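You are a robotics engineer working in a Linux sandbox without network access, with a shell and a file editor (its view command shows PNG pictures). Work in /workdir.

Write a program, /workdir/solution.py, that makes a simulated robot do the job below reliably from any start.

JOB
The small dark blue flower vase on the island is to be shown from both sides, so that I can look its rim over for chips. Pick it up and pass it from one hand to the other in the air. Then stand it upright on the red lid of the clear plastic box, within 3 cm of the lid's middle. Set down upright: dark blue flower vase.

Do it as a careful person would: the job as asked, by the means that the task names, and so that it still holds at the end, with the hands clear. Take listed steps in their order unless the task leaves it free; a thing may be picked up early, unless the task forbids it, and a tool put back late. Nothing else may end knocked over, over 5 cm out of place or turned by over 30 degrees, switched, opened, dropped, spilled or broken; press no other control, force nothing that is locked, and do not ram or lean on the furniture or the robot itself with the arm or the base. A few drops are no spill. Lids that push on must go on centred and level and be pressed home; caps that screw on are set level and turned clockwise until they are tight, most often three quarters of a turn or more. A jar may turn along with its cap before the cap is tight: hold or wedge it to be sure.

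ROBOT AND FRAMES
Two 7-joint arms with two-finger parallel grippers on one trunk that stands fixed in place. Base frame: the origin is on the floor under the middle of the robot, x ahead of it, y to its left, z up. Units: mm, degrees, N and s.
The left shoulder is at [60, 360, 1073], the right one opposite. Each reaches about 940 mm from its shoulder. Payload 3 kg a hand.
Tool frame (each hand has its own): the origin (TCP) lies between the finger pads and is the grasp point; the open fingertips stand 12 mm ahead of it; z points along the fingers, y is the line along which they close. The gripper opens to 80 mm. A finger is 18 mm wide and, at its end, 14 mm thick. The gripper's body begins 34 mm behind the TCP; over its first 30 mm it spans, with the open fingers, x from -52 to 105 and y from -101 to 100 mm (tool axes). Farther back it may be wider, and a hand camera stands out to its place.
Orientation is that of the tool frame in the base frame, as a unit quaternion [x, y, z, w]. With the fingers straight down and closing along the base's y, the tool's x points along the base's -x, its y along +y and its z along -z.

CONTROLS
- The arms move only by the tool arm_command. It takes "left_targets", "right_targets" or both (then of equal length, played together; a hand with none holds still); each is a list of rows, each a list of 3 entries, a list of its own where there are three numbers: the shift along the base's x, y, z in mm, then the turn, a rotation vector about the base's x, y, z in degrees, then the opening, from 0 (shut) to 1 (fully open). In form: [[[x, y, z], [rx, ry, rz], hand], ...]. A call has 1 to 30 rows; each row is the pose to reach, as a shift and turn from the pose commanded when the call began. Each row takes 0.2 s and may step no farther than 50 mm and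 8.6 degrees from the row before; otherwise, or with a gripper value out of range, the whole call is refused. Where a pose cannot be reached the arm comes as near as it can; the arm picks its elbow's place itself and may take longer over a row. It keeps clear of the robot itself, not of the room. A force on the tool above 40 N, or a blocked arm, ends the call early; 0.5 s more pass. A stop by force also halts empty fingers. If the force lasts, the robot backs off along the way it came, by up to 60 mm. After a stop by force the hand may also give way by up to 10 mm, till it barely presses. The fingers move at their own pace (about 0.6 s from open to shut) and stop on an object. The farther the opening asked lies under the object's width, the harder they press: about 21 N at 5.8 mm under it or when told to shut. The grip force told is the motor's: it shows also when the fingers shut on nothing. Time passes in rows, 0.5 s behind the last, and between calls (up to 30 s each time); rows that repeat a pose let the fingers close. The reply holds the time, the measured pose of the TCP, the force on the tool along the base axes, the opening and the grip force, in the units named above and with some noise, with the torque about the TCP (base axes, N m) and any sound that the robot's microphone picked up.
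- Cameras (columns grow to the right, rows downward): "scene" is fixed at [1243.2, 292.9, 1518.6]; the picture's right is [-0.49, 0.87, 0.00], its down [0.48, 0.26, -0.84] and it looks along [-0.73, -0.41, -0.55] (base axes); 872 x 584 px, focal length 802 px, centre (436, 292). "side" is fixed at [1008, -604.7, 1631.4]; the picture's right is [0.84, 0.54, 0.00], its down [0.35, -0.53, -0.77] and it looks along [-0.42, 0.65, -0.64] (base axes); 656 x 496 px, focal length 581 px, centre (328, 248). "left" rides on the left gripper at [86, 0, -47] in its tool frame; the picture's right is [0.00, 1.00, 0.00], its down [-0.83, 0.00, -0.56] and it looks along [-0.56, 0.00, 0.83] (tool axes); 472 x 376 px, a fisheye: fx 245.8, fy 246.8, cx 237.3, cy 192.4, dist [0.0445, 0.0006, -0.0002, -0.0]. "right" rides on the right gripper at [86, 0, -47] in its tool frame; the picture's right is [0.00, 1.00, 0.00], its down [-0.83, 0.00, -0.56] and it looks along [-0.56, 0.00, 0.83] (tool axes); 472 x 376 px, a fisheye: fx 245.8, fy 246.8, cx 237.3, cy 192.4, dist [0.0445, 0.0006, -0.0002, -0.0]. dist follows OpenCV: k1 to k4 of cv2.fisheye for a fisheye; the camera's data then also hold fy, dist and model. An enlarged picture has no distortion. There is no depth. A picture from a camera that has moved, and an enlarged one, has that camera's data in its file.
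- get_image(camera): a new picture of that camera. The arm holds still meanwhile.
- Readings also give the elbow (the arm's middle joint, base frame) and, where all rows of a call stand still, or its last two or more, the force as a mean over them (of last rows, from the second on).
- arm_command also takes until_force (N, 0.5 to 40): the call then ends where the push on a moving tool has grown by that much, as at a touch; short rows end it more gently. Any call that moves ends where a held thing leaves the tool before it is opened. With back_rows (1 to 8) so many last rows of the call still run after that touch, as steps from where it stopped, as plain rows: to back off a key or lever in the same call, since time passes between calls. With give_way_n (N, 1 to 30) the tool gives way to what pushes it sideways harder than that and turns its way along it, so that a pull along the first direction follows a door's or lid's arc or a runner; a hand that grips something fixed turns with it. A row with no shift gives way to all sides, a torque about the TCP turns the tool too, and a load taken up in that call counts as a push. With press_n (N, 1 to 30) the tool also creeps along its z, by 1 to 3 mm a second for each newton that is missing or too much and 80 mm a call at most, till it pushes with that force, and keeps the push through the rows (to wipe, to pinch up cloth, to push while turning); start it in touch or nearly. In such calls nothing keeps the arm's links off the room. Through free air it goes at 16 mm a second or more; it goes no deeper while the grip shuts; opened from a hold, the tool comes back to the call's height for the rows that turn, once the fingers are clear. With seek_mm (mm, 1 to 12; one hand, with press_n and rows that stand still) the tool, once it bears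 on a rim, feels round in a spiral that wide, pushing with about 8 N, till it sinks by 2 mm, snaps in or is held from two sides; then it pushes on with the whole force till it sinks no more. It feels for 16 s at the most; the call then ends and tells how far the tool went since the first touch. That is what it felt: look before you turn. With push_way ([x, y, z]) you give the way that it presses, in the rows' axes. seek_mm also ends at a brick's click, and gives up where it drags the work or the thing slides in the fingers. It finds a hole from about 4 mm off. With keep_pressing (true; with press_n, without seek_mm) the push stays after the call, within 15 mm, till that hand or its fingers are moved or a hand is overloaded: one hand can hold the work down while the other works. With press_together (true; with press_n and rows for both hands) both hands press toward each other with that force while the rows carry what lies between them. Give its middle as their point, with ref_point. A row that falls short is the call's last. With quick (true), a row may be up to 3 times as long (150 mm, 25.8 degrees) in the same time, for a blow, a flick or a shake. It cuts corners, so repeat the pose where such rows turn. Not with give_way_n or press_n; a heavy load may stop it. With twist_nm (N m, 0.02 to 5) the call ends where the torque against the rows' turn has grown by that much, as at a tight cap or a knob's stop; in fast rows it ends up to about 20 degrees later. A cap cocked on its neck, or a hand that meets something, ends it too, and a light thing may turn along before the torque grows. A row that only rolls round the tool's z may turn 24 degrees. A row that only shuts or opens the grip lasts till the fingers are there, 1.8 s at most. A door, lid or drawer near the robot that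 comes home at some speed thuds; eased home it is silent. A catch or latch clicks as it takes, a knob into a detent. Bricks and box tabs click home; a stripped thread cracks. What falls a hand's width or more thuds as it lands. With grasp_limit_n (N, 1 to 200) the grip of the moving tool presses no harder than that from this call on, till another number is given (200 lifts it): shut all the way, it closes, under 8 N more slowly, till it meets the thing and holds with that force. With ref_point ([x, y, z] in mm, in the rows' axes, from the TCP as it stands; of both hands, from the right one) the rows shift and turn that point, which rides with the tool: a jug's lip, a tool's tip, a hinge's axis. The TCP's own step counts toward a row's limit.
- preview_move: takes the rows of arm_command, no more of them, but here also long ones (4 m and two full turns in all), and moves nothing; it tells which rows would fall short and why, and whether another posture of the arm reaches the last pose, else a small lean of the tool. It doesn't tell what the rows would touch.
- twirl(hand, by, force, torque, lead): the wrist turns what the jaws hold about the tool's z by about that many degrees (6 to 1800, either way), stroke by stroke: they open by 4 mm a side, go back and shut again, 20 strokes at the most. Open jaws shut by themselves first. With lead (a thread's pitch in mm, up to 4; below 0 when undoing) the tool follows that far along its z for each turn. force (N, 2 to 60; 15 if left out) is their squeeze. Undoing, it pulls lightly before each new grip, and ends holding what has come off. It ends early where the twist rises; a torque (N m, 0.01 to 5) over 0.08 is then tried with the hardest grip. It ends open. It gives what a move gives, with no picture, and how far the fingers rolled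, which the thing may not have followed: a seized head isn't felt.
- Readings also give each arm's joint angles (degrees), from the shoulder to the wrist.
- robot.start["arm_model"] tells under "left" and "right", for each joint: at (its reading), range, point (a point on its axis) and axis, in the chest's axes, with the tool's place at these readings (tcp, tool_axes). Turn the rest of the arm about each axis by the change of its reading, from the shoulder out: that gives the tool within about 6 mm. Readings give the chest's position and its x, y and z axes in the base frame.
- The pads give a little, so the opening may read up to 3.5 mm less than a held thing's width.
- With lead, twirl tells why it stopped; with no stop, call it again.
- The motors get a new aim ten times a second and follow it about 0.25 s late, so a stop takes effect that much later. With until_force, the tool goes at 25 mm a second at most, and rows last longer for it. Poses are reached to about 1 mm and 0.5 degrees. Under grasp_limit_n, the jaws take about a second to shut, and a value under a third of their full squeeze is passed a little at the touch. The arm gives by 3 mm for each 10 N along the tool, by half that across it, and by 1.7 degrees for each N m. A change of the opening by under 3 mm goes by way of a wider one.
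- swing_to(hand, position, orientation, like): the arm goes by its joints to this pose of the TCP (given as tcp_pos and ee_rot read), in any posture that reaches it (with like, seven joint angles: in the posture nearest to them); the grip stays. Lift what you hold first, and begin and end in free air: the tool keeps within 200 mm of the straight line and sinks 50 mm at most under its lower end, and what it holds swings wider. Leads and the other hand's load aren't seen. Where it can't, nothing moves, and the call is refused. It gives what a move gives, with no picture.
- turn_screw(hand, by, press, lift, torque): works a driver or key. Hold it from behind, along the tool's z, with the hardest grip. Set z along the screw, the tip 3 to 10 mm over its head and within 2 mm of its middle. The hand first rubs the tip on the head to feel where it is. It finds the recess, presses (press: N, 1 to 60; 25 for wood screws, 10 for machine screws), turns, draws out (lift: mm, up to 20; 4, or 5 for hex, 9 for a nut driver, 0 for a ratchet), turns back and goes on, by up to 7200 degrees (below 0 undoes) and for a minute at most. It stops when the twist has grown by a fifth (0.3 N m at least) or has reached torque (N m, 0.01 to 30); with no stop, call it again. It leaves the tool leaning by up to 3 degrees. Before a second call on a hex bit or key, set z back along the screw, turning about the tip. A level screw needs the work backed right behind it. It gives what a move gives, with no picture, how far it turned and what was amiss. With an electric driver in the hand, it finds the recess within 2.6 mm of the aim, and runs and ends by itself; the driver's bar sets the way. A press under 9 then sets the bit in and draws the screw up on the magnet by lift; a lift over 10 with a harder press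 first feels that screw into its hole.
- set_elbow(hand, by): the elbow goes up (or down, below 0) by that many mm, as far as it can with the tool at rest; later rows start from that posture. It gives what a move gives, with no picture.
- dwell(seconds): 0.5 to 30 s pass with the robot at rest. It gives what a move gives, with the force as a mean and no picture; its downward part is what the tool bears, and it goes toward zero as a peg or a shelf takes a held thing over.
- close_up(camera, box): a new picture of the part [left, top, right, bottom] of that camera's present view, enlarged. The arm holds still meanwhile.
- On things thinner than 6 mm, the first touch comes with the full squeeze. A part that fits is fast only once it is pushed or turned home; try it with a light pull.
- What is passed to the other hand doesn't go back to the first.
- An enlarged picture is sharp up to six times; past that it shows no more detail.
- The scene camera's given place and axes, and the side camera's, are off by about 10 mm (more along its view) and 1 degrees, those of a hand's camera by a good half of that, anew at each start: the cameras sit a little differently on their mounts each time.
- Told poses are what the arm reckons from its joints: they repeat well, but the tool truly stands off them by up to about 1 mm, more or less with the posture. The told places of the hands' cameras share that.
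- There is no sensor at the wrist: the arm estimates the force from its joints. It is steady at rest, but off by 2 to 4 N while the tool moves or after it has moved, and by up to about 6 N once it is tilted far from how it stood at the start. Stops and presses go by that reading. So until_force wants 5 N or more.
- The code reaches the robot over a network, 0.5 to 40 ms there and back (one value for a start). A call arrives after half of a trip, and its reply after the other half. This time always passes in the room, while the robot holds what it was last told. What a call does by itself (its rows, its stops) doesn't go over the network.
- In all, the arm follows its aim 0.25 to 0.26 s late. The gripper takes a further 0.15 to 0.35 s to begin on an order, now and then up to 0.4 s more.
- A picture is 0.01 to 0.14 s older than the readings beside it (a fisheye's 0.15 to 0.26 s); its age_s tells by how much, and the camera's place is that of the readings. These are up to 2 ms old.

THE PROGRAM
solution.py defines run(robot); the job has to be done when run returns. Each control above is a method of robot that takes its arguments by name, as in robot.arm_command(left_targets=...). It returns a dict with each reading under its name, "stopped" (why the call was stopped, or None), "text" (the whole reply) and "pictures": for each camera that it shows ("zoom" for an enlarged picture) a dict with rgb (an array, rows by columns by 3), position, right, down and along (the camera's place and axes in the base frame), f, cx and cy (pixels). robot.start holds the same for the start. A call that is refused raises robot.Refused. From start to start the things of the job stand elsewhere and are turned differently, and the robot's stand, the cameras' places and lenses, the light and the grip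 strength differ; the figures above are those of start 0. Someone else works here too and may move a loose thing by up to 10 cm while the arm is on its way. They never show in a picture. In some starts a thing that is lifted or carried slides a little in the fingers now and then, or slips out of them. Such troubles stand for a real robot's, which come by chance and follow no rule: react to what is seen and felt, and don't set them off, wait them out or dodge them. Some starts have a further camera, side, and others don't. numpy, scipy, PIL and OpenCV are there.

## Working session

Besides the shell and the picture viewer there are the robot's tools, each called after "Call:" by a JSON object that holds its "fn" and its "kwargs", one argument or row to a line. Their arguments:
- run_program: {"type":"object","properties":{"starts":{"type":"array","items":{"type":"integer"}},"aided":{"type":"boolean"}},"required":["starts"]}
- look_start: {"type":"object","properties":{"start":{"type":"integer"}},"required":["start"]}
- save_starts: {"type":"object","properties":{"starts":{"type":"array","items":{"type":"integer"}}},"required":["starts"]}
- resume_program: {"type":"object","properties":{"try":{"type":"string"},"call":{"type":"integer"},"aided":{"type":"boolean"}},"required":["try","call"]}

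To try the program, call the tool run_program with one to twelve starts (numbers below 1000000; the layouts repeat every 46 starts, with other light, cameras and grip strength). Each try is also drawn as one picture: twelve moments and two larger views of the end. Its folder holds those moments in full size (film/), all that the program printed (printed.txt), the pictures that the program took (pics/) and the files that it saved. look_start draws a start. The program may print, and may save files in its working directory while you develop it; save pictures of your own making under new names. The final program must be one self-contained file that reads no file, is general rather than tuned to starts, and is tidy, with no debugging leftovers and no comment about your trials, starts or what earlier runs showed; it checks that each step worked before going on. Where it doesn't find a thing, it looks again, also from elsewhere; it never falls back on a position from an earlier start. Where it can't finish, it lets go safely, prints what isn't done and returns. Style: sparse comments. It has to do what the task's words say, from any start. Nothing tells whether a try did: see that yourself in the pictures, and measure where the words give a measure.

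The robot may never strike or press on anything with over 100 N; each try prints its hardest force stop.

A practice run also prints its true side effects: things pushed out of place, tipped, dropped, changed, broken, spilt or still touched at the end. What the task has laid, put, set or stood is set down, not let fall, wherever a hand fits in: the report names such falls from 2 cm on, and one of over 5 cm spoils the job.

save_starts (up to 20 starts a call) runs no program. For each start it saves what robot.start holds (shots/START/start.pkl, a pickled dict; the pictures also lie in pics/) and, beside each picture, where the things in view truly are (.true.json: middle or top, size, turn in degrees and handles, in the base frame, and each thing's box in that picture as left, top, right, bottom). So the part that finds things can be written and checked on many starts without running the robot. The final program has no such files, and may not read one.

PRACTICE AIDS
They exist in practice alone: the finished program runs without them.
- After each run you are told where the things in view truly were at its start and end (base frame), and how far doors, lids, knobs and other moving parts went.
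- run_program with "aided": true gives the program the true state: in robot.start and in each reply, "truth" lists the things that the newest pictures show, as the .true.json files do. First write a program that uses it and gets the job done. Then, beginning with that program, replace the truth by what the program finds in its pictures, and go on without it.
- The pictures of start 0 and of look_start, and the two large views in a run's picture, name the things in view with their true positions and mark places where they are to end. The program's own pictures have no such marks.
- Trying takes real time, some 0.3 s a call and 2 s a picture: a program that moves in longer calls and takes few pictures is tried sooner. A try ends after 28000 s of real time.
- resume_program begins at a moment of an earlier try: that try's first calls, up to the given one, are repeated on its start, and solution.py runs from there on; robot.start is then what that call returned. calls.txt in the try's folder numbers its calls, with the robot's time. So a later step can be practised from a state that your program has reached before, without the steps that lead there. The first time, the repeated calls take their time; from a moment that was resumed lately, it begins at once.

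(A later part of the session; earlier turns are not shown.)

```bash
cd /workdir; cat -n dev/p2.py
```

```text
     1	
     2	
     3	# ------------------------------------------------------------------ motion
     4	
     5	class Setback(Exception):
     6	    """A step didn't work; the job goes on from where things now are."""
     7	
     8	
     9	class Stuck(Exception):
    10	    """The job can't be finished."""
    11	
    12	
    13	def aim(heading, dip):
    14	    """Tool axes for fingers that point to the heading and dip below level, camera on top."""
    15	    return yaw(heading) @ pitch(dip) @ np.array([[0, 0, 1], [0, -1, 0], [1, 0, 0]])
    16	
    17	
    18	def backed(tool, back, up=0):
    19	    return tool.moved(up * UP - back * tool.z)
    20	
    21	
    22	def grasp_at(height, dip, spin=0, roll=0, short=0):
    23	    """A tool pose in the vase's frame."""
    24	    return backed(Pose((height - BELLY) * UP, aim(roll, dip) @ yaw(spin)), short)
    25	
    26	
    27	def centred(grasp):
    28	    """The grasp once the closing fingers have drawn the vase to their middle."""
    29	    closing = grasp.R[:, 1]
    30	    return grasp.moved(-(grasp.p @ closing) * closing)
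    31	
    32	
    33	def path(start, waypoints, step, degrees=7):
    34	    poses = []
    35	    for a, b in zip([start, *waypoints], waypoints):
    36	        spin = Rotation.from_matrix(b.R @ a.R.T).as_rotvec()
    37	        n = max(np.linalg.norm(b.p - a.p) / step, np.degrees(np.linalg.norm(spin)) / degrees, 1)
    38	        n = int(np.ceil(n - 1e-6))
    39	        poses += [Pose(a.p + (b.p - a.p) * k / n, turn(spin * k / n) @ a.R) for k in range(1, n + 1)]
    40	    return poses
    41	
    42	
    43	def swept(start, waypoints):
    44	    """The first leg takes the wrist straight there; the TCP's own line may leave the arm's reach."""
    45	    wrists = path(start * WRIST, [waypoints[0] * WRIST], 400, 20)
    46	    return [pose * WRIST.inverse() for pose in wrists] + list(waypoints[1:])
    47	
    48	
    49	def lowest(vase):
    50	    return vase(VASE_POINTS)[:, 2].min()
    51	
    52	
    53	def raised(vase, level):
    54	    return vase.moved((level - lowest(vase)) * UP)
    55	
    56	
    57	def upright(vase):
    58	    axis = np.cross(vase.z, UP) + 1e-9
    59	    return Pose(vase.p, turn(unit(axis) * np.radians(vase.tilt)) @ vase.R)
    60	
    61	
    62	def radius_at(height):
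    63	    return np.interp(height, *zip(*PROFILE))
    64	
    65	
    66	def surface(boxes):
    67	    points = [corners(*[np.linspace(a, b, int((b - a) / 25) + 2) for a, b in zip(*box)]) for box in boxes]
    68	    return np.vstack([p[((p == box[0]) | (p == box[1])).any(1)] for p, box in zip(points, boxes)])
    69	
    70	
    71	VASE_POINTS = np.vstack([ring(radius_at(z), z - BELLY, 16) for z in (0, BELLY, 58, 85, RIM)])
    72	NECK_POINT = (NECK - BELLY) * UP
    73	HAND_POINTS = surface(hand_boxes(80))
    74	LOOKING_DOWN = aim(180, 90)
    75	WRIST = Pose(-210 * UP, np.eye(3))
    76	WRIST_OFFSET, ARM_LENGTH = 88, 716
    77	
    78	
    79	class Arms:
    80	    def __init__(self, robot):
    81	        self.robot, self.state = robot, dict(robot.start)
    82	        self.opening = dict.fromkeys(HANDS, 1.0)
    83	        self.mount = dict.fromkeys(HANDS, np.zeros(6))
    84	        chest = Pose(np.array(self.state["chest position"]), np.array(self.state["chest axes"]).T)
    85	        self.shoulder = {h: chest(np.array(self.state["arm_model"][h]["point"][1])) for h in HANDS}
    86	
    87	    def call(self, name, **arguments):
    88	        reply = getattr(self.robot, name)(**arguments)
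    89	        self.state.update(reply)
    90	        return reply
    91	
    92	    def tool(self, hand):
    93	        return Pose(np.array(self.state[f"{hand}_tcp_pos"], float),
    94	                    Rotation.from_quat(self.state[f"{hand}_ee_rot"]).as_matrix())
    95	
    96	    def width(self, hand):
    97	        return self.state[f"{hand}_grip_width"]
    98	
    99	    def holds(self, hand):
   100	        return self.opening[hand] == 0 and self.width(hand) > 15
   101	
   102	    def rows(self, hand, poses):
   103	        now = self.tool(hand)
   104	        turns = [Rotation.from_matrix(pose.R @ now.R.T).as_rotvec(degrees=True) for pose in poses]
   105	        return {f"{hand}_targets": [[(pose.p - now.p).tolist(), spin.tolist(), self.opening[hand]]
   106	                                    for pose, spin in zip(poses, turns)]}
   107	
   108	    def command(self, hand, poses, **options):
   109	        return self.call("arm_command", **self.rows(hand, poses), **options)["stopped"]
   110	
   111	    def stretch(self, hand, tool):
   112	        """The least distance from the shoulder to the wrist's joint."""
   113	        x, y, z = (tool * WRIST).local(self.shoulder[hand])
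   114	        return np.hypot(np.hypot(x, y) - WRIST_OFFSET, z)
   115	
   116	    def reaches(self, hand, waypoints):
   117	        if max(self.stretch(hand, tool) for tool in waypoints) > ARM_LENGTH:
   118	            return False
   119	        poses = path(self.tool(hand), swept(self.tool(hand), waypoints), 400, 60)
   120	        try:
   121	            return "every row is in reach" in self.robot.preview_move(**self.rows(hand, poses))["text"]
   122	        except self.robot.Refused:
   123	            return False
   124	
   125	    def way(self, hand, waypoints):
   126	        """The waypoints, where need be led in by the middle of the wrist's turning range, or None."""
   127	        ends = [self.tool(hand).p, waypoints[0].p]
   128	        near = min(ends, key=lambda p: span(p, self.shoulder[hand]))
   129	        middle = Pose(np.r_[near[:2], max(p[2] for p in ends)],
   130	                      aim(self.bearing(hand, near) + 135 * SIDE[hand], 90))
   131	        return next((way for way in (waypoints, [middle, *waypoints]) if self.reaches(hand, way)), None)
   132	
   133	    def travel(self, hand, goal, **options):
   134	        self.move(hand, *self.way(hand, [goal]) or [goal], **options)
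   135	
   136	    def move(self, hand, *waypoints, step=40, slack=6, **options):
   137	        rest = swept(self.tool(hand), waypoints)
   138	        while rest:
   139	            poses = path(self.tool(hand), rest, step)
   140	            stopped = self.command(hand, poses[:30], **options)
   141	            if stopped:
   142	                raise Setback(f"the {hand} hand was stopped: {stopped}")
   143	            if np.linalg.norm(self.tool(hand).p - poses[:30][-1].p) > slack:
   144	                raise Setback(f"the {hand} hand fell short")
   145	            rest = poses[30:]
   146	
   147	    def grip(self, hand, width):
   148	        self.opening[hand] = min(width / 80, 1.0)
   149	        self.command(hand, [self.tool(hand)] * 3)
   150	
   151	    def release(self, hand, steps=(3.3, 6.6, 10, 15, 80)):
   152	        """Open by steps, so that the pads don't drag what they held."""
   153	        width = self.width(hand)
   154	        for step in steps:
   155	            self.grip(hand, width + step)
   156	
   157	    def look(self, *hands):
   158	        self.call("dwell", seconds=0.5)
   159	        views = []
   160	        for hand in hands:
   161	            picture = self.call("get_image", camera=hand)["pictures"][hand]
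   162	            view = View(picture, hand, {h: self.tool(h) for h in HANDS}, {h: self.width(h) for h in HANDS})
   163	            views.append(view.mounted(self.mount[hand]))
   164	        return views
   165	
   166	    def bearing(self, hand, points):
   167	        d = points - self.shoulder[hand]
   168	        return np.degrees(np.arctan2(d[..., 1], d[..., 0]))
   169	
   170	    def headings(self, hand, point):
   171	        """Headings across the forearm; pointed along it, a level hand has its wrist on the counter."""
   172	        return [self.bearing(hand, point) - SIDE[hand] * a for a in (40, 50, 32, 60, 25, 72)]
   173	
   174	
   175	# ----------------------------------------------------------------- the job
   176	
   177	Meeting = namedtuple("Meeting", "spot headings")
   178	Plan = namedtuple("Plan", "hand vase grasp route meeting", defaults=[None])
   179	
   180	GIVING, FINGER_GAP = 94, 24  # one hand holds just over the waist, the other under it
   181	HIGHEST_HOLD = RIM - 7
   182	GIVING_GRASP, TAKING_GRASP = grasp_at(GIVING, 8), grasp_at(GIVING - FINGER_GAP, 5)
   183	STANDING_GRASPS = [grasp_at(NECK, dip) for dip in (8, 35, 60)]
   184	FAR_GRASPS = [grasp_at(NECK, 8, short=7).moved([0, aside, 0]) for aside in (0, -11, 11, -22, 22)]
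   185	RAISING_GRASPS = [grasp_at(NECK, dip, spin, short=4) for dip, spin in ((8, 0), (25, 180), (45, 180), (25, 0))]
   186	FETCHING_GRASPS = [grasp_at(BELLY, dip, spin, roll, short=8) for roll in (0, -12, 12, -24, 24)
   187	                   for dip in (-10, -25, 5, -40, 15, -55) for spin in (0, 180)]
   188	CARRY_HEIGHT, PASS_HEIGHT = 25, 56
   189	CEILINGS = (50, 135)  # routes that stay low come first: the vase stays upright after a short fall
   190	SLIDE_ROOM = 22
   191	
   192	
   193	class Job:
   194	    def __init__(self, robot):
   195	        self.arms = Arms(robot)
   196	        self.counter = self.vase = None
   197	        self.in_hand, self.seen_width = {}, {}
   198	        self.passed = False
   199	
   200	    def do(self):
   201	        self.survey(self.calibrate())
   202	        for _ in range(10):
   203	            try:
   204	                self.handle()
   205	            except Setback as setback:
   206	                print(f"Looking again, as {setback}.")
   207	            self.let_go()
   208	            self.survey()
   209	            if self.passed and self.stands_on_lid():
   210	                return
   211	        raise Stuck("it didn't work in ten attempts")
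   212	
   213	    def handle(self):
   214	        plan = self.pick()
   215	        self.carry(plan.hand, plan.route)
   216	        if plan.vase.tilt > 45 > self.vase.tilt:
   217	            self.straighten(plan.hand)
   218	        if plan.meeting:
   219	            self.pass_over(plan.meeting)
   220	        if self.passed and self.vase.tilt < 45:
   221	            self.place()
   222	
   223	    def stands_on_lid(self):
   224	        lid = self.counter.lid
   225	        return self.vase.tilt < 10 and span(self.vase.p, lid.p) < 22 and lowest(self.vase) > lid.p[2] - 15
   226	
   227	    # -- looking
   228	
   229	    def calibrate(self):
   230	        """Find how the hand cameras sit and how high the counter is; gives the views taken."""
   231	        arms = self.arms
   232	        for _ in range(3):
   233	            views, heights, bare = [], [], []
   234	            for hand in HANDS:
   235	                arms.mount[hand] = np.zeros(6)
   236	                pair = arms.look(hand)
   237	                outward = SIDE[hand] if abs(arms.tool(hand).p[1]) < 420 else -SIDE[hand]
   238	                arms.move(hand, arms.tool(hand).moved([0, 80 * outward, 0]), slack=30)
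   239	                pair += arms.look(hand)
   240	                found = parallax([view.mounted(np.zeros(6), masked=False) for view in pair],
   241	                                 arms.shoulder[hand][2] - 170)
   242	                if found:
   243	                    arms.mount[hand] = mount_error(pair, found[0])
   244	                    views += [view.mounted(arms.mount[hand]) for view in pair]
   245	                    heights.append(found[1] + pair[0].eye[2] - pair[0].picture["position"][2])
   246	                    bare.append(found[2])
   247	            if len(heights) == 2 and np.ptp(heights) < 8:
   248	                bare = np.vstack(bare)
   249	                bare[:, 2] = np.mean(heights)
   250	                self.counter = Counter(np.mean(heights), bare)
   251	                return views
   252	            for hand in HANDS:
   253	                arms.move(hand, arms.tool(hand).moved([60, 0, 0]), slack=100)
   254	        raise Stuck("the counter can't be made out")
   255	
   256	    def hover(self, middle, apart):
   257	        """Bring the hands high over the counter, to either side of the middle."""
   258	        for hand in sorted(HANDS, key=lambda h: SIDE[h] * (self.arms.tool(h).p[1] - middle[1])):
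   259	            side = SIDE[hand]
   260	            place = [np.clip(middle[0] - 150, 450, 700), side * np.clip(side * middle[1] + apart, -60, 600),
   261	                     self.counter.height + 310]
   262	            try:
   263	                self.arms.travel(hand, Pose(np.array(place), LOOKING_DOWN), slack=80)
   264	            except Setback as setback:
   265	                print(f"Going on from here, as {setback}.")
   266	
   267	    def survey(self, views=None):
   268	        counter = self.counter
   269	        middle = self.vase.p if self.vase else counter.grid.mean((0, 1))
   270	        for shift in ((0, 0), (-100, -150), (-100, 150), (120, 0), (0, -300), (0, 300)):
   271	            if not views:
   272	                self.hover(middle + [*shift, 0], 230)
   273	                views = self.arms.look(*HANDS)
   274	            counter.chart_extent(views)
   275	            lid, score = counter.find_lid(views)
   276	            if score > 0.5:
   277	                counter.lid = lid
   278	            if counter.lid:
   279	                vase, score = counter.find_vase(views, middle + [*shift, 0])
   280	                if score > 0.6:
   281	                    self.vase = vase
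   282	                    counter.chart_things(views, vase)
   283	                    return
   284	            views = None
   285	        raise Stuck("the vase can't be found" if counter.lid else "the red lid can't be found")
   286	
   287	    def track(self, hand):
   288	        """Look at the vase till it is seen at rest."""
   289	        for _ in range(8):
   290	            views, last = self.arms.look(hand), self.vase
   291	            vase, score = search_vase(views, [last], (10, 10, 0))
   292	            if score < 0.5 or span(vase.p, last.p) > 4:
   293	                spins = (0,) if last.tilt < 45 else range(-40, 41, 20)
   294	                guesses = [Pose(last.p + shift, yaw(spin) @ last.R) for spin in spins
   295	                           for shift in corners(range(-100, 101, 50), range(-100, 101, 50), [0])]
   296	                vase, score = best([(vase, score), search_vase(views, guesses, (25, 25, 0))])
   297	            moved = np.linalg.norm(vase(NECK_POINT) - last(NECK_POINT))
   298	            if score < (0.25 if moved < 6 else 0.4):
   299	                raise Setback("the vase isn't seen where it was")
   300	            self.vase = Pose(np.r_[vase.p[:2], last.p[2]],
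   301	                             last.R if last.tilt < 45 else lying(heading_of(vase)))
   302	            if moved < 4:
   303	                self.counter.follow_lid(views)
   304	                return
   305	        raise Setback("the vase doesn't come to rest")
   306	
   307	    def held(self, hand):
   308	        if not self.arms.holds(hand):
< truncated lines 309-350 >
...raised(pose, level)) < least or not self.roomy(raised(pose, level) * grasp, 6):
   351	                level += 4
   352	                if level > counter.height + ceiling:
   353	                    return None
   354	            if level > before_rise:
   355	                route.append(raised(route[-1], level))
   356	            route.append(raised(pose, level))
   357	            if arms.stretch(hand, route[-1] * grasp) > ARM_LENGTH:
   358	                return None
   359	        checked = route[::-1][::len(route) // 10 + 1][::-1]
   360	        return route if arms.reaches(hand, [*before, *[pose * grasp for pose in checked]]) else None
   361	
   362	    def resting(self, spot, R, height=0):
   363	        return raised(Pose(spot, R), self.counter.height + height)
   364	
   365	    def can_rest(self, hand):
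   366	        vase = self.resting(*self.held(hand))
   367	        return (vase.tilt < 10 and self.counter.clearance(vase(VASE_POINTS)) > 20
   368	                and self.roomy(vase * self.in_hand[hand].inverse()))
   369	
   370	    def approach(self, vase, grasp):
   371	        """The hand's stations on its way to the vase."""
   372	        tool = vase * grasp
   373	        level = np.hypot(*tool.z[:2]) if vase.tilt < 45 else 0
   374	        return [backed(tool, 130, 70 + 60 * level), backed(tool, 90, 70 * level),
   375	                backed(tool, 70, 10 * level), backed(tool, 38), tool]
   376	
   377	    def way_to(self, hand, vase, grasp):
   378	        stations = self.approach(vase, grasp)
   379	        if self.arms.stretch(hand, stations[-1]) < ARM_LENGTH and self.clear(stations, 3):
   380	            return self.arms.way(hand, stations)
   381	
   382	    def taking(self, meeting):
   383	        """The right hand's poses: waiting, ready and round the vase."""
   384	        tool = self.resting(meeting.spot, yaw(meeting.headings["right"]), PASS_HEIGHT) * TAKING_GRASP
   385	        return [backed(tool, 190, 150), backed(tool, 70, 20), tool]
   386	
   387	    def meetings(self):
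   388	        """Roomy places in reach of both hands, the best first."""
   389	        counter, arms, spots = self.counter, self.arms, self.counter.spots
   390	        options = [{h: skew - 83 * SIDE[h] for h in HANDS} for skew in (0, -7, 7, -14, 14)]
   391	        costs = 4.0 * np.arange(len(options))[:, None] + 0.1 * span(spots, counter.lid.p)
   392	        for (k, headings), hand in product(enumerate(options), HANDS):
   393	            wrists = spots + 150 * UP - 210 * yaw(headings[hand])[:, 0]
   394	            costs[k] += 4 * np.maximum(np.linalg.norm(wrists - arms.shoulder[hand], axis=1) - 755, 0)
   395	            costs[k] += 10 * np.maximum(35 - SIDE[hand] * (arms.bearing(hand, spots) - headings[hand]), 0)
   396	        for i in counter.free_spots(self.vase.p, costs.min(0), 12):
   397	            meeting = Meeting(spots[i], options[costs[:, i].argmin()])
   398	            tools = self.taking(meeting)
   399	            if self.clear(tools, 6) and arms.way("right", tools):
   400	                yield meeting
   401	
   402	    def spots_for(self, hand, point):
   403	        """Roomy places near the point, in easy reach of the hand."""
   404	        spots = self.counter.spots
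   405	        cost = 3 * np.maximum(span(spots, self.arms.shoulder[hand]) - 770, 0) + 0.7 * span(spots, point)
   406	        return spots[list(self.counter.free_spots(point, cost, 6))]
   407	
   408	    def standing_takes(self, hand, grasps):
   409	        for grasp, heading in product(grasps, self.arms.headings(hand, self.vase.p)):
   410	            vase = Pose(self.vase.p, yaw(heading))
   411	            way = self.way_to(hand, vase, grasp)
   412	            if way:
   413	                yield vase, grasp, way
   414	
   415	    def passing(self, ceiling):
   416	        for vase, grasp, way in self.standing_takes("left", [GIVING_GRASP]):
   417	            for meeting in self.meetings():
   418	                goal = Pose(meeting.spot, yaw(meeting.headings["left"]))
   419	                route = self.route("left", vase, grasp, goal, ceiling, way)
   420	                if route:
   421	                    yield Plan("left", vase, grasp, route, meeting)
   422	
   423	    def shifting(self, hand, vase, grasp, way, goals, ceiling):
   424	        hold = centred(grasp)
   425	        for goal in goals:
   426	            if self.clear(self.approach(goal, hold)[2:], 3):
   427	                route = self.route(hand, vase * grasp * hold.inverse(), hold, goal, ceiling, way)
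   428	                if route:
   429	                    yield Plan(hand, vase, grasp, route)
   430	
   431	    def bringing(self, hand, ceiling, grasps=STANDING_GRASPS):
   432	        """Plans that stand the vase where the left hand can take it for the pass."""
   433	        spots = [m.spot for m in islice(self.meetings(), 5) if span(m.spot, self.vase.p) > 30]
   434	        goals = [self.resting(spot, yaw(a)) for spot in spots for a in self.arms.headings(hand, spot)]
   435	        for take in self.standing_takes(hand, grasps):
   436	            yield from self.shifting(hand, *take, goals, ceiling)
   437	
   438	    def raising(self, hand, vase, ceiling):
   439	        """Plans that stand the fallen vase up."""
   440	        goals = [self.resting(spot, yaw(self.arms.bearing(hand, spot) - SIDE[hand] * a))
   441	                 for spot in self.spots_for(hand, vase.p) for a in (45, 70, 100, 20, -45, -80)]
   442	        for grasp in RAISING_GRASPS:
   443	            way = self.way_to(hand, vase, grasp)
   444	            if way:
   445	                yield from self.shifting(hand, vase, grasp, way, goals, ceiling)
   446	
   447	    def fetching(self, hand, ceiling):
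   448	        """Plans that lay the fallen vase where it can be stood up."""
   449	        vase = self.vase
   450	        goals = [self.resting(spot, lying(heading_of(vase) + a))
   451	                 for spot in self.spots_for(hand, vase.p) for a in (0, -45, 45, -90, 90)]
   452	        takes = ((grasp, self.way_to(hand, vase, grasp)) for grasp in FETCHING_GRASPS)
   453	        for grasp, way in islice((take for take in takes if take[1]), 4):
   454	            for plan in self.shifting(hand, vase, grasp, way, goals, ceiling):
   455	                if any(self.raising(hand, self.resting(*plan.route[-1]), CEILINGS[-1])):
   456	                    yield plan
   457	
   458	    def plan(self):
   459	        """Once the vase has been passed over, only the right hand takes it."""
   460	        hands = ["right"] if self.passed else HANDS
   461	        if self.vase.tilt > 45:
   462	            self.hover(self.vase.p - [150, 0, 0], 450)
   463	            plans = [self.raising(hand, self.vase, ceiling) for ceiling, hand in product(CEILINGS, hands)]
   464	            plans += [self.fetching(hand, ceiling) for ceiling, hand in product(CEILINGS, hands)]
   465	        elif self.passed:
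   466	            plans = [(Plan("right", vase, grasp, [vase.moved(CARRY_HEIGHT * UP)])
   467	                      for vase, grasp, _ in self.standing_takes("right", STANDING_GRASPS))]
   468	        else:
   469	            plans = [source for ceiling in CEILINGS
   470	                     for source in (self.passing(ceiling), *[self.bringing(hand, ceiling) for hand in hands])]
   471	            plans += [self.bringing(hand, ceiling, FAR_GRASPS) for ceiling, hand in product(CEILINGS, hands)]
   472	        for plan in chain(*plans):
   473	            return plan
   474	        raise Stuck("the vase is out of safe reach")
   475	
   476	    # -- handling
   477	
   478	    def pick(self):
   479	        arms = self.arms
   480	        for _ in range(5):
   481	            plan = self.plan()
   482	            hand, self.vase = plan.hand, plan.vase
   483	            if plan.meeting:
   484	                arms.travel("right", self.taking(plan.meeting)[0])
   485	            for k in range(4):
   486	                arms.travel(hand, self.approach(self.vase, plan.grasp)[k], step=(40, 25, 20, 15)[k])
   487	                self.track(hand)
   488	                if (span(self.vase(NECK_POINT), plan.vase(NECK_POINT)) > 15
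   489	                        or arms.stretch(hand, self.vase * plan.grasp) > ARM_LENGTH + 2):
   490	                    arms.move(hand, backed(arms.tool(hand), 20 * k, 35 * k))
   491	                    break
   492	            else:
   493	                arms.move(hand, self.vase * plan.grasp, step=10, until_force=12)
   494	                arms.grip(hand, 0)
   495	                self.in_hand[hand], self.seen_width[hand] = centred(plan.grasp).inverse(), arms.width(hand)
   496	                if abs(arms.width(hand) - 2 * radius_at(plan.grasp.p[2] + BELLY)) > 6:
   497	                    arms.release(hand)
   498	                    raise Setback("the fingers didn't close round the vase")
   499	                return plan._replace(route=[self.vase.moved(plan.route[0].p - plan.vase.p), *plan.route[1:]])
   500	        raise Setback("the vase keeps moving")
   501	
   502	    def carry(self, hand, route):
   503	        """Follow the route in short legs; a changed opening tells that the vase has slid."""
   504	        for i in range(0, len(route), 4):
   505	            leg = route[i:i + 4]
   506	            if abs(self.arms.width(hand) - self.seen_width[hand]) > 0.9:
   507	                self.sense_held(hand)
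   508	                leg = route[max(i - 1, 0):i + 4]
   509	            if self.hold_height(hand) > HIGHEST_HOLD and self.can_rest(hand):
   510	                raise Setback("the vase has slid to its rim")
   511	            self.arms.move(hand, *[pose * self.in_hand[hand].inverse() for pose in leg], step=18)
   512	            self.held(hand)
   513	
   514	    def straighten(self, hand):
   515	        """The vase may have swung in the fingers while it was raised."""
   516	        self.sense_held(hand, swings=range(-40, 41, 10))
   517	        vase = self.held(hand)
   518	        route = self.route(hand, vase, self.in_hand[hand].inverse(), upright(vase), CEILINGS[-1])
   519	        self.carry(hand, route or [])
   520	
   521	    def pass_over(self, meeting):
   522	        arms = self.arms
   523	        waiting, ready, _ = self.taking(meeting)
   524	        arms.move("right", waiting, ready, step=30)
   525	        level = self.counter.height + PASS_HEIGHT
   526	        for _ in range(3):
   527	            self.carry("left", [raised(self.held("left"), level)])
   528	            self.sense_held("left")
   529	            if lowest(self.held("left")) > level - 4:
   530	                break
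   531	        vase, giving = self.held("left"), self.hold_height("left")
   532	        if not GIVING - 12 < giving < HIGHEST_HOLD or vase.tilt > 8:
   533	            raise Setback("the vase has shifted in the left hand")
   534	        tool = Pose(vase((giving - FINGER_GAP - BELLY) * UP), ready.R)
   535	        arms.move("right", backed(tool, 45), tool, step=12, until_force=12)
   536	        self.in_hand["right"] = arms.tool("right").inverse() * self.held("left")
   537	        arms.grip("right", 0)
   538	        self.held("left")
   539	        if not 24 < arms.width("right") < 52:
   540	            arms.release("right")
   541	            raise Setback("the right hand didn't get hold of the vase")
   542	        arms.release("left", steps=(3.3, 6.6))
   543	        self.held("right")
   544	        self.passed = True
   545	        arms.grip("left", 80)
   546	        arms.move("left", backed(arms.tool("left"), 60), backed(arms.tool("left"), 120, 50), step=30)
   547	
   548	    def place(self):
   549	        """Carry the vase over the middle of the lid and see that it is there."""
   550	        arms, counter = self.arms, self.counter
   551	        for _ in range(4):
   552	            counter.follow_lid(self.sense_held("right"))
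   553	            vase, tool, lid = self.held("right"), arms.tool("right"), counter.lid
   554	            if span(vase.p, lid.p) < 6 and vase.tilt < 4:
   555	                return
   556	            grasp = self.in_hand["right"].inverse()
   557	            now = np.degrees(np.arctan2(tool.z[1], tool.z[0]))
   558	            headings = sorted(arms.headings("right", lid.p), key=lambda heading: abs(heading - now))
   559	            goals = [Pose(lid.p, yaw(heading - now) @ upright(vase).R) for heading in headings]
   560	            route = next(filter(None, (self.route("right", vase, grasp, goal, CEILINGS[-1])
   561	                                       for goal in goals)), None)
   562	            if not route:
   563	                raise Setback("the right hand has no safe way to the lid")
   564	            self.carry("right", route)
   565	
   566	    def set_down(self, hand):
   567	        """Lower the vase till its support is felt."""
   568	        arms = self.arms
   569	        vase = self.held(hand)
   570	        gap = lowest(vase) - self.counter.support(vase.p)
   571	        if gap > 7:
   572	            tool = arms.tool(hand)
   573	            arms.command(hand, path(tool, [tool.moved((7 - gap) * UP)], 5), until_force=9)
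   574	        pushes = [arms.call("dwell", seconds=0.5)[f"{hand}_contact_force"][2]]
   575	        while len(pushes) < 18 and arms.holds(hand) and pushes[-1] < min(np.median(pushes) + 4.5, 12):
   576	            arms.command(hand, [arms.tool(hand).moved(-1.5 * UP)] * 3)
   577	            pushes.append(arms.state[f"{hand}_contact_force"][2])
   578	
   579	    def let_go(self):
   580	        """Set down what is held and draw back; an empty hand opens only once it is clear of the other."""
   581	        arms = self.arms
   582	        apart = np.linalg.norm(arms.tool("left").p - arms.tool("right").p) > 60
   583	        for hand in sorted(HANDS, key=arms.holds, reverse=bool(apart)):
   584	            if arms.holds(hand):
   585	                self.set_down(hand)
   586	                arms.release(hand)
   587	            tool = arms.tool(hand)
   588	            rise = self.counter.height + 250 - tool.p[2]
   589	            if rise > 0:
   590	                out = backed(tool, 55, 10)
   591	                arms.command(hand, path(tool, [out], 15) + path(out, [backed(tool, 70, rise)], 35))
   592	            if arms.opening[hand] < 1:
   593	                arms.grip(hand, 80)
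   594	
   595	
   596	def run(robot):
   597	    job = Job(robot)
   598	    try:
   599	        job.do()
   600	        print("Done: the vase went from hand to hand and stands on the lid.")
   601	    except (Stuck, Setback, robot.Refused) as reason:
   602	        missing = "standing the vase on the lid" if job.passed else "passing the vase over and placing it"
   603	        print(f"Not done: {missing}, as {reason}.")
   604	        if job.counter:
   605	            with suppress(robot.Refused):
   606	                job.let_go()
```

```bash
cd /workdir; sed -n 305,352p dev/p2.py; cat dev/debug.py dev/fumble.py
```

```text
        raise Setback("the vase doesn't come to rest")

    def held(self, hand):
        if not self.arms.holds(hand):
            raise Setback(f"the vase isn't in the {hand} hand")
        self.vase = self.arms.tool(hand) * self.in_hand[hand]
        return self.vase

    def hold_height(self, hand):
        return self.in_hand[hand].inverse().p[2] + BELLY

    def sense_held(self, hand, swings=(0,)):
        """See how the vase sits in the fingers, where it may have slid or swung."""
        views = self.arms.look(*HANDS)
        tool, vase = self.arms.tool(hand), self.held(hand)
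        guesses = [tool * Pose(ORIGIN, pitch(a)) * self.in_hand[hand] for a in swings]
        vase, score = search_vase(views, guesses, (0, 0, 25), HELD_DOUBT, vase.local(tool.p))
        if score > 0.3:
            self.in_hand[hand] = tool.inverse() * vase
        self.seen_width[hand] = self.arms.width(hand)
        return views

    # -- planning

    def roomy(self, tool, margin=4):
        points = tool(HAND_POINTS)
        return min(self.counter.clearance(points), points[:, 2].min() - self.counter.height) > margin

    def clear(self, tools, margin=4):
        return all(self.roomy(tool, margin) for tool in path(tools[0], tools, 20, 15))

    def route(self, hand, vase, grasp, goal, ceiling, before=()):
        """Poses of the vase on a low, clear way to above the goal, or None."""
        counter, arms = self.counter, self.arms
        turns = [goal.R] if vase.tilt < 45 else [vase.R, goal.R]
        poses = path(vase, [Pose(np.r_[goal.p[:2], vase.p[2]], R) for R in turns], 15)
        level = max(lowest(vase), counter.support(vase.p) + CARRY_HEIGHT)
        route = [raised(vase, level)]

        def room(pose):
            return counter.clearance(pose(VASE_POINTS) - SLIDE_ROOM * UP)

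        least = min(6, room(route[0]) - 0.5)
        for pose in poses:
            before_rise = level
            while room(raised(pose, level)) < least or not self.roomy(raised(pose, level) * grasp, 6):
                level += 4
                if level > counter.height + ceiling:


# ---- development wrapper
import pickle, time, traceback, sys
LOG=[]; OUT=[]; JOB=[None]
_print=print
def print(*a): OUT.append('## '+' '.join(map(str,a))); _print(*a)
def note(*a): OUT.append(' '.join(map(str,a)))
def tru(st,n):
    t=[t for t in st.get('truth') or [] if n in t['name']]
    return (t[0]['centre'],t[0]['tilt'],t[0]['yaw']) if t else None
def fmt(p): return None if p is None else '%s tilt %.0f hd %.0f'%(np.round(p(27.5*UP),1).tolist(),p.tilt,heading_of(p))
_call=Arms.call
def call(self,name,**kw):
    r=_call(self,name,**kw); st=self.state
    if name=='get_image':
        c=kw['camera']; LOG.append((sys._getframe(2).f_code.co_name,c,r['pictures'][c],{k:v for k,v in st.items() if k not in('pictures','text','arm_model')}))
    if name=='arm_command':
        h='left' if 'left_targets' in kw else 'right'
        snd=[l for l in r['text'].split('\n') if 'sound' in l]
        note('  t%.1f'%st['t'],h,len(kw[h+'_targets']),st[h+'_tcp_pos'],'w',st['left_grip_width'],st['right_grip_width'],'F',st[h+'_contact_force'],'elb',st[h+'_elbow'][2],'T',tru(st,'vase'),(r['stopped'] or '')[:80],*snd)
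    return r
Arms.call=call
def wrap(cls,name,show):
    f=getattr(cls,name)
    def g(self,*a,**k):
        t=time.process_time()
        r=f(self,*a,**k); note(name,'%.1fs'%(time.process_time()-t),show(self,r,a)); return r
    setattr(cls,name,g)
_search=search
def search(views,shape,guesses,within,*a):
    r=_search(views,shape,guesses,within,*a)
    if within[0]!=40 and shape is VASE or len(guesses)==9: note('    search',shape.tone,len(guesses),r[0] and r[0].p.round(1).tolist(),'tilt %.1f'%r[0].tilt,'%.2f'%r[1])
    return r
V=lambda s,r,a:(fmt(s.vase),'T',tru(s.arms.state,'vase'))
wrap(Job,'calibrate',lambda s,r,a:(round(s.counter.height,1),[s.arms.mount[h][:3].round(1).tolist() for h in HANDS]))
wrap(Job,'survey',lambda s,r,a:(V(s,r,a),s.counter.lid.p.round(1).tolist(),tru(s.arms.state,'lid')))
wrap(Counter,'find_vase',lambda s,r,a:(fmt(r[0]),round(float(r[1]),2)))
wrap(Counter,'find_lid',lambda s,r,a:round(float(r[1]),2))
wrap(Job,'track',V); wrap(Job,'sense_held',lambda s,r,a:(fmt(s.held(a[0])),'h %.1f'%(s.in_hand[a[0]].inverse().p[2]+30),'T',tru(s.arms.state,'vase'))); wrap(Job,'set_down',V)
wrap(Job,'plan',lambda s,r,a:(r.hand,fmt(r.vase),'grasp',r.grasp.z.round(2).tolist(),r.grasp.p.round().tolist(),r.meeting,len(r.route)))
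wrap(Arms,'reaches',lambda s,r,a:(a[0],len(a[1]),r))
_init=Job.__init__
def init(self,robot): _init(self,robot); JOB[0]=self
Job.__init__=init
_run=run
def run(robot):
    try: _run(robot)
    except Exception: print(traceback.format_exc())
    finally:
        j=JOB[0]
        pickle.dump({'log':LOG,'mount':j.arms.mount,'z0':j.counter and j.counter.height,'bare':j.counter and j.counter.bare_points},open('log.pkl','wb')); open('out.txt','w').write('\n'.join(OUT)+'\n')
wrap(Counter,'follow_lid',lambda s,r,a:(s.lid.p.round(1).tolist(),tru(JOB[0].arms.state,'lid')))

# ---- development only: one deliberate fumble at the pass, to exercise the recovery
_grip=Arms.grip; DONE=[False]
def grip(self,hand,width):
    j=JOB[0]; near=np.linalg.norm(self.tool('left').p-self.tool('right').p)<40
    mode=int(abs(self.robot.start['left_tcp_pos'][0])*10)%4
    if near and not DONE[0]:
        if mode==0 and hand=='left' and width>0:
            DONE[0]=True; print('FUMBLE: falls through the right hand as the left opens')
            _grip(self,'right',46); _grip(self,'left',width+3); _grip(self,'right',0); return
        if mode==1 and hand=='right' and width==0:
            DONE[0]=True; print('FUMBLE: left loses it just before the right shuts')
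            _grip(self,'left',36); _grip(self,'left',0)
        if mode==2 and hand=='right' and width==0:
            DONE[0]=True; print('FUMBLE: the right hand is stopped round the vase')
            raise Setback('of a test')
        if mode==3 and hand=='right' and width==0:
            DONE[0]=True; print('FUMBLE: left loses it while the right is open round it')
            _grip(self,'left',36); _grip(self,'left',0); j.held('left')
    _grip(self,hand,width)
Arms.grip=grip
```

```bash
cd /workdir; ls runs/054_start215; cut -c1-330 runs/054_start215/out.txt | head -150
```

```text
calls.txt
film
film.png
log.pkl
out.txt
pics
printed.txt
solution.py
  t2.1 left 2 [439.4, 284.1, 1307.4] w 80.0 80.0 F [0.2, -1.4, 0.0] elb 1390.9 T ([810.0, 182.0, 972.0], 0, -90.0) 
  t5.8 right 2 [598.7, -350.5, 1241.6] w 80.0 80.0 F [-1.9, 2.5, 2.0] elb 1393.9 T ([810.0, 182.0, 972.0], 0, -90.0) 
calibrate 1.6s (np.float64(915.2), [[6.6, 1.3, 1.9], [2.3, 2.7, 4.8]])
find_lid 2.1s 0.81
find_vase 4.6s ('[805.6, 182.5, 972.5] tilt 0 hd -8', 0.92)
survey 6.9s (('[805.6, 182.5, 972.5] tilt 0 hd -8', 'T', ([810.0, 182.0, 972.0], 0, -90.0)), [766.5, -67.3, 982.7], ([770.0, -68.0, 973.0], 0, -90.0))
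reaches 0.0s ('left', 5, True)
reaches 0.0s ('right', 3, True)
reaches 0.0s ('left', 12, True)
plan 0.0s ('left', '[805.6, 182.5, 972.5] tilt 0 hd -53', 'grasp', [0.99, 0.0, -0.14], [0.0, 0.0, 64.0], Meeting(spot=array([792.        , 168.        , 915.22806161]), headings={'left': -90, 'right': 76}), 7)
reaches 0.0s ('right', 1, True)
  t19.3 right 21 [746.4, -15.9, 1208.0] w 80.0 80.0 F [1.1, 2.1, -1.0] elb 1333.1 T ([810.0, 182.0, 972.0], 0, -90.0) 
reaches 0.0s ('left', 1, True)
  t24.7 left 24 [728.3, 285.8, 1156.7] w 80.0 80.0 F [-2.8, -2.1, 0.3] elb 1374.1 T ([810.0, 182.0, 972.0], 0, -90.0) 
    search warm 1 [809.6, 179.8, 945.0] tilt 0.0 0.76
    search warm 25 [809.6, 179.8, 945.0] tilt 0.0 0.76
    search warm 1 [809.4, 180.1, 945.0] tilt 0.0 0.76
follow_lid 0.0s ([768.9, -70.8, 983.2], ([770.0, -68.0, 973.0], 0, -90.0))
track 0.5s ('[809.4, 180.1, 972.5] tilt 0 hd -53', 'T', ([810.0, 182.0, 972.0], 0, -90.0))
reaches 0.0s ('left', 1, True)
  t28.5 left 4 [756.3, 250.8, 1092.1] w 80.0 80.0 F [-1.3, -2.6, 0.6] elb 1350.0 T ([810.0, 182.0, 972.0], 0, -90.0) 
    search warm 1 [809.8, 179.8, 945.0] tilt 0.0 0.78
follow_lid 0.0s ([768.8, -70.3, 983.2], ([770.0, -68.0, 973.0], 0, -90.0))
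track 0.1s ('[809.8, 179.8, 972.5] tilt 0 hd -53', 'T', ([810.0, 182.0, 972.0], 0, -90.0))
reaches 0.0s ('left', 1, True)
  t31.0 left 4 [768.3, 235.3, 1029.5] w 80.0 80.0 F [-1.4, -2.5, 0.8] elb 1325.1 T ([810.0, 182.0, 972.0], 0, -90.0) 
    search warm 1 [809.8, 180.2, 945.1] tilt 0.0 0.76
follow_lid 0.0s ([768.7, -70.2, 983.2], ([770.0, -68.0, 973.0], 0, -90.0))
track 0.1s ('[809.8, 180.2, 972.5] tilt 0 hd -53', 'T', ([810.0, 182.0, 972.0], 0, -90.0))
reaches 0.0s ('left', 1, True)
  t33.3 left 3 [787.7, 210.2, 1014.2] w 80.0 80.0 F [-1.5, -3.0, 1.2] elb 1308.0 T ([810.0, 182.0, 972.0], 0, -90.0) 
    search warm 1 [808.9, 181.1, 945.2] tilt 0.0 0.76
follow_lid 0.0s ([768.7, -69.8, 983.2], ([770.0, -68.0, 973.0], 0, -90.0))
track 0.2s ('[808.9, 181.1, 972.5] tilt 0 hd -53', 'T', ([810.0, 182.0, 972.0], 0, -90.0))
  t36.5 left 4 [809.0, 181.5, 1009.6] w 80.0 80.0 F [-2.1, -1.7, 0.1] elb 1292.1 T ([810.0, 182.0, 972.0], 0, -90.0) 
  t38.2 left 3 [808.9, 181.4, 1009.5] w 27.1 80.0 F [-2.2, -1.6, 0.4] elb 1292.1 T ([810.0, 182.0, 972.0], 0, -90.0) 
  t39.7 left 5 [798.5, 174.9, 1033.5] w 29.0 80.0 F [-0.8, -2.6, -1.3] elb 1278.9 T ([800.0, 174.0, 984.0], 1, -107.0) 
    search warm 1 [799.1, 175.0, 961.6] tilt 1.2 0.70
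sense_held 0.2s ('[798.6, 175.3, 989.1] tilt 1 hd -72', 'h 102.0', 'T', ([800.0, 174.0, 985.0], 1, -106.0))
  t42.3 left 4 [792.8, 168.0, 1042.0] w 29.0 80.0 F [-1.5, -1.7, -1.4] elb 1236.9 T ([793.0, 168.0, 993.0], 0, -124.0) 
  t44.4 right 8 [774.3, 100.5, 1067.4] w 29.0 80.0 F [0.5, 0.8, -1.6] elb 1239.0 T ([793.0, 167.0, 994.0], 0, -125.0) 
  t45.3 left 2 [792.9, 166.9, 1072.3] w 29.0 80.0 F [-1.4, -1.3, -2.2] elb 1246.9 T ([794.0, 167.0, 1023.0], 0, -125.0) 
    search warm 1 [793.6, 165.0, 995.7] tilt 1.0 0.77
sense_held 0.2s ('[793.5, 165.5, 1023.2] tilt 1 hd -90', 'h 106.8', 'T', ([794.0, 167.0, 1024.0], 0, -125.0))
  t47.2 left 1 [793.0, 166.9, 1078.5] w 29.0 80.0 F [-0.8, -1.7, -1.4] elb 1248.9 T ([794.0, 167.0, 1030.0], 0, -125.0) 
    search warm 1 [793.8, 164.7, 1002.0] tilt 0.9 0.75
sense_held 0.2s ('[793.6, 165.1, 1029.5] tilt 1 hd -90', 'h 106.4', 'T', ([794.0, 167.0, 1030.0], 0, -125.0))
  t51.8 right 7 [794.6, 165.2, 1054.3] w 29.0 80.0 F [1.4, 0.8, 0.1] elb 1168.0 T ([794.0, 167.0, 1030.0], 0, -125.0) 
  t54.0 right 3 [793.6, 165.5, 1054.4] w 29.0 30.2 F [-0.8, -0.3, -0.7] elb 1168.0 T ([794.0, 167.0, 1030.0], 0, -125.0) 
## FUMBLE: falls through the right hand as the left opens
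  t55.5 right 3 [793.8, 165.3, 1054.6] w 29.0 46.2 F [0.9, 0.9, -0.2] elb 1168.0 T ([794.0, 167.0, 1030.0], 0, -125.0) 
  t57.3 left 3 [793.0, 166.9, 1078.5] w 34.9 46.2 F [-0.8, -2.9, 0.8] elb 1247.8 T ([857.0, 261.0, 939.0], 100, 61.0) 
  t58.8 right 3 [793.8, 165.3, 1054.7] w 34.9 0.0 F [1.2, 0.3, -0.2] elb 1168.0 T ([857.0, 261.0, 939.0], 100, 61.0) 
  t59.9 left 3 [793.0, 166.9, 1078.5] w 34.9 0.0 F [-0.8, -2.7, 0.5] elb 1247.8 T ([857.0, 261.0, 939.0], 100, 61.0) 
## Looking again, as the vase isn't in the right hand.
  t62.0 left 7 [793.1, 236.4, 1176.4] w 34.9 0.0 F [-0.9, -2.2, 0.2] elb 1266.1 T ([857.0, 261.0, 939.0], 100, 61.0) 
  t63.9 left 3 [793.1, 236.2, 1176.4] w 80.0 0.0 F [-1.0, -2.0, -0.3] elb 1265.9 T ([857.0, 261.0, 939.0], 100, 61.0) 
  t66.0 right 7 [776.8, 97.6, 1171.9] w 80.0 0.0 F [-0.6, 0.9, -1.2] elb 1266.8 T ([857.0, 261.0, 939.0], 100, 61.0) 
  t67.7 right 3 [777.5, 97.7, 1171.8] w 80.0 79.8 F [-0.9, 1.2, -0.4] elb 1266.8 T ([857.0, 261.0, 939.0], 100, 61.0) 
reaches 0.0s ('right', 1, True)
  t72.4 right 21 [644.6, -65.4, 1224.8] w 80.0 79.8 F [-1.0, 1.8, -1.3] elb 1343.0 T ([857.0, 261.0, 939.0], 100, 61.0) 
reaches 0.0s ('left', 1, True)
  t76.5 left 18 [644.3, 394.5, 1225.4] w 80.0 79.8 F [1.5, -1.1, 0.1] elb 1381.0 T ([857.0, 261.0, 939.0], 100, 61.0) 
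find_lid 0.9s 0.81
find_vase 1.8s ('[852.4, 260.9, 940.4] tilt 100 hd 57', 0.81)
survey 3.0s (('[852.4, 260.9, 940.4] tilt 100 hd 57', 'T', ([857.0, 261.0, 939.0], 100, 61.0)), [768.0, -68.2, 983.1], ([770.0, -68.0, 973.0], 0, -90.0))
reaches 0.0s ('left', 1, True)
  t82.3 left 6 [537.4, 600.0, 1225.1] w 80.0 79.8 F [1.2, -2.4, -0.3] elb 1394.8 T ([857.0, 261.0, 939.0], 100, 61.0) 
reaches 0.0s ('right', 1, True)
  t83.9 right 5 [536.8, -211.6, 1225.0] w 80.0 79.8 F [-1.2, 2.1, -0.5] elb 1398.9 T ([857.0, 261.0, 939.0], 100, 61.0) 
reaches 0.0s ('left', 5, False)
reaches 0.0s ('left', 6, False)
reaches 0.0s ('left', 5, False)
reaches 0.0s ('left', 6, False)
reaches 0.0s ('left', 5, False)
reaches 0.0s ('left', 6, False)
reaches 0.0s ('left', 5, False)
reaches 0.0s ('left', 6, False)
reaches 0.0s ('left', 5, True)
reaches 0.0s ('left', 9, True)
reaches 0.0s ('left', 10, True)
reaches 0.0s ('left', 13, False)
reaches 0.0s ('left', 11, True)
reaches 0.0s ('left', 11, True)
reaches 0.0s ('left', 14, False)
reaches 0.0s ('left', 11, True)
reaches 0.0s ('left', 11, True)
reaches 0.0s ('left', 14, False)
reaches 0.0s ('left', 10, True)
reaches 0.0s ('left', 13, True)
reaches 0.0s ('left', 13, True)
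reaches 0.0s ('left', 5, True)
reaches 0.0s ('left', 14, False)
reaches 0.0s ('left', 15, False)
reaches 0.0s ('left', 13, True)
plan 0.2s ('left', '[852.4, 260.9, 940.4] tilt 100 hd 57', 'grasp', [0.77, 0.0, 0.64], [-6.0, 0.0, -5.0], None, 16)
reaches 0.0s ('left', 1, True)
  t89.2 left 21 [799.2, 181.4, 1134.6] w 80.0 79.8 F [-0.6, -0.1, 0.4] elb 1280.0 T ([857.0, 261.0, 939.0], 100, 61.0) 
    search warm 1 [842.6, 240.3, 945.1] tilt 100.0 0.76
    search warm 125 [842.6, 240.3, 945.1] tilt 100.0 0.76
    search warm 1 [842.7, 240.4, 945.1] tilt 100.0 0.76
    search pale 9 [772.2, -66.3, 983.1] tilt 0.0 0.58
follow_lid 0.2s ([771.9, -66.3, 983.2], ([770.0, -68.0, 973.0], 0, -90.0))
track 0.9s ('[857.7, 263.0, 940.4] tilt 100 hd 56', 'T', ([857.0, 261.0, 939.0], 100, 61.0))
reaches 0.0s ('left', 1, True)
  t93.7 left 5 [816.1, 199.6, 1030.8] w 80.0 79.8 F [-0.2, -2.1, 0.5] elb 1261.9 T ([857.0, 261.0, 939.0], 100, 61.0) 
    search warm 1 [842.3, 238.2, 945.2] tilt 100.0 0.80
    search pale 9 [791.8, 28.6, 983.2] tilt 0.0 0.01
follow_lid 0.2s ([771.9, -66.3, 983.2], ([770.0, -68.0, 973.0], 0, -90.0))
track 0.3s ('[857.2, 260.8, 940.4] tilt 100 hd 57', 'T', ([857.0, 261.0, 939.0], 100, 61.0))
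reaches 0.0s ('left', 1, True)
  t95.7 left 1 [820.2, 204.9, 1013.5] w 80.0 79.8 F [0.9, -2.1, 0.8] elb 1256.0 T ([857.0, 261.0, 939.0], 100, 61.0) 
    search warm 1 [842.1, 237.9, 945.2] tilt 100.0 0.80
    search pale 9 [781.9, 53.6, 983.2] tilt 0.0 0.01
follow_lid 0.1s ([771.9, -66.3, 983.2], ([770.0, -68.0, 973.0], 0, -90.0))
track 0.3s ('[857.1, 260.5, 940.4] tilt 100 hd 56', 'T', ([857.0, 261.0, 939.0], 100, 61.0))
reaches 0.0s ('left', 1, True)
  t98.2 left 3 [829.6, 218.7, 984.7] w 80.0 79.8 F [0.0, -0.9, 0.0] elb 1243.0 T ([857.0, 261.0, 939.0], 100, 61.0) 
    search warm 1 [841.8, 237.6, 945.3] tilt 100.0 0.78
    search pale 9 [886.9, 53.6, 983.2] tilt 0.0 0.00
follow_lid 0.1s ([771.9, -66.3, 983.2], ([770.0, -68.0, 973.0], 0, -90.0))
track 0.2s ('[856.8, 260.2, 940.4] tilt 100 hd 56', 'T', ([857.0, 261.0, 939.0], 100, 61.0))
  t101.4 left 4 [839.5, 234.9, 952.6] w 80.0 79.8 F [-0.2, -1.6, -0.2] elb 1227.0 T ([857.0, 261.0, 939.0], 100, 61.0) 
  t103.0 left 3 [839.3, 234.7, 952.3] w 58.0 79.8 F [0.7, -1.2, 0.4] elb 1227.9 T ([857.0, 261.0, 939.0], 100, 64.0) 
  t104.5 left 5 [830.4, 274.4, 977.2] w 58.0 79.8 F [0.5, -1.5, -1.8] elb 1254.9 T ([848.0, 300.0, 964.0], 100, 62.0) 
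  t105.8 left 4 [823.9, 327.2, 976.5] w 58.0 79.8 F [0.6, -0.2, -0.6] elb 1271.0 T ([842.0, 353.0, 963.0], 100, 63.0) 
  t107.1 left 4 [822.6, 340.0, 976.9] w 58.0 79.8 F [1.0, -2.3, -1.1] elb 1245.0 T ([831.0, 370.0, 963.0], 100, 82.0) 
  t108.4 left 4 [825.0, 340.6, 976.7] w 58.0 79.8 F [1.4, -2.0, -0.2] elb 1153.1 T ([819.0, 371.0, 963.0], 100, 108.0) 
  t109.8 left 4 [825.0, 340.5, 958.4] w 58.0 79.8 F [2.0, -2.0, -0.4] elb 1156.2 T ([819.0, 371.0, 945.0], 100, 108.0) 
  t111.9 left 3 [824.9, 341.0, 956.9] w 58.0 79.8 F [2.0, -2.0, -0.4] elb 1154.9 T ([819.0, 371.0, 944.0], 100, 108.0) 
  t113.0 left 3 [825.2, 340.7, 955.6] w 58.0 79.8 F [1.9, -1.4, -0.4] elb 1154.9 T ([819.0, 371.0, 942.0], 100, 108.0) 
  t114.1 left 3 [825.0, 340.8, 953.9] w 58.0 79.8 F [2.2, -1.2, -1.2] elb 1154.9 T ([819.0, 371.0, 940.0], 100, 108.0) 
  t115.2 left 3 [824.9, 340.9, 952.4] w 58.0 79.8 F [1.9, -1.0, -1.4] elb 1154.9 T ([819.0, 371.0, 939.0], 100, 108.0) 
  t116.3 left 3 [825.0, 340.9, 952.4] w 58.0 79.8 F [2.0, -0.8, 2.3] elb 1154.9 T ([819.0, 371.0, 939.0], 100, 108.0) 
  t117.5 left 3 [824.9, 340.8, 952.4] w 58.0 79.8 F [1.2, -0.4, 5.9] elb 1154.9 T ([819.0, 371.0, 939.0], 100, 108.0) 
set_down 0.0s ('[818.7, 371.1, 965.1] tilt 100 hd 102', 'T', ([819.0, 371.0, 939.0], 100, 108.0))
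  t119.4 left 3 [824.9, 340.8, 952.3] w 60.9 79.8 F [2.1, -1.0, 0.2] elb 1154.9 T ([818.0, 371.0, 939.0], 100, 119.0) 
  t120.5 left 3 [824.9, 340.8, 952.3] w 64.9 79.8 F [2.3, -1.0, 0.3] elb 1154.9 T ([817.0, 371.0, 939.0], 100, 135.0) 
  t121.7 left 3 [824.9, 340.8, 952.3] w 68.0 79.8 F [2.1, -0.9, 0.0] elb 1154.9 T ([816.0, 371.0, 938.0], 100, 145.0) 
  t123.0 left 3 [824.9, 340.8, 952.3] w 73.1 79.8 F [2.1, -0.8, 0.1] elb 1154.9 T ([814.0, 370.0, 938.0], 100, 153.0) 
  t124.5 left 3 [824.9, 340.8, 952.3] w 80.0 79.8 F [2.2, -0.9, -0.1] elb 1154.9 T ([814.0, 370.0, 938.0], 100, 153.0) 
  t125.8 left 12 [826.2, 324.3, 984.1] w 80.0 79.8 F [2.3, -0.7, 0.9] elb 1121.1 T ([814.0, 370.0, 938.0], 100, 153.0) 
reaches 0.0s ('left', 1, True)
  t129.5 left 15 [674.4, 574.6, 1224.6] w 80.0 79.8 F [0.9, -1.1, 0.0] elb 1344.0 T ([814.0, 370.0, 938.0], 100, 153.0) 
reaches 0.0s ('right', 1, False)
reaches 0.0s ('right', 2, False)
  t132.1 right 8 [656.7, 26.8, 1224.5] w 80.0 79.8 F [0.5, 2.1, -0.1] elb 1243.0 T ([814.0, 370.0, 938.0], 100, 153.0) 
find_lid 0.8s 0.74
find_vase 1.8s ('[810.8, 369.8, 940.3] tilt 100 hd 100', 0.82)
survey 2.9s (('[810.8, 369.8, 940.3] tilt 100 hd 100', 'T', ([814.0, 370.0, 938.0], 100, 153.0)), [768.9, -67.9, 983.2], ([770.0, -68.0, 973.0], 0, -90.0))
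```

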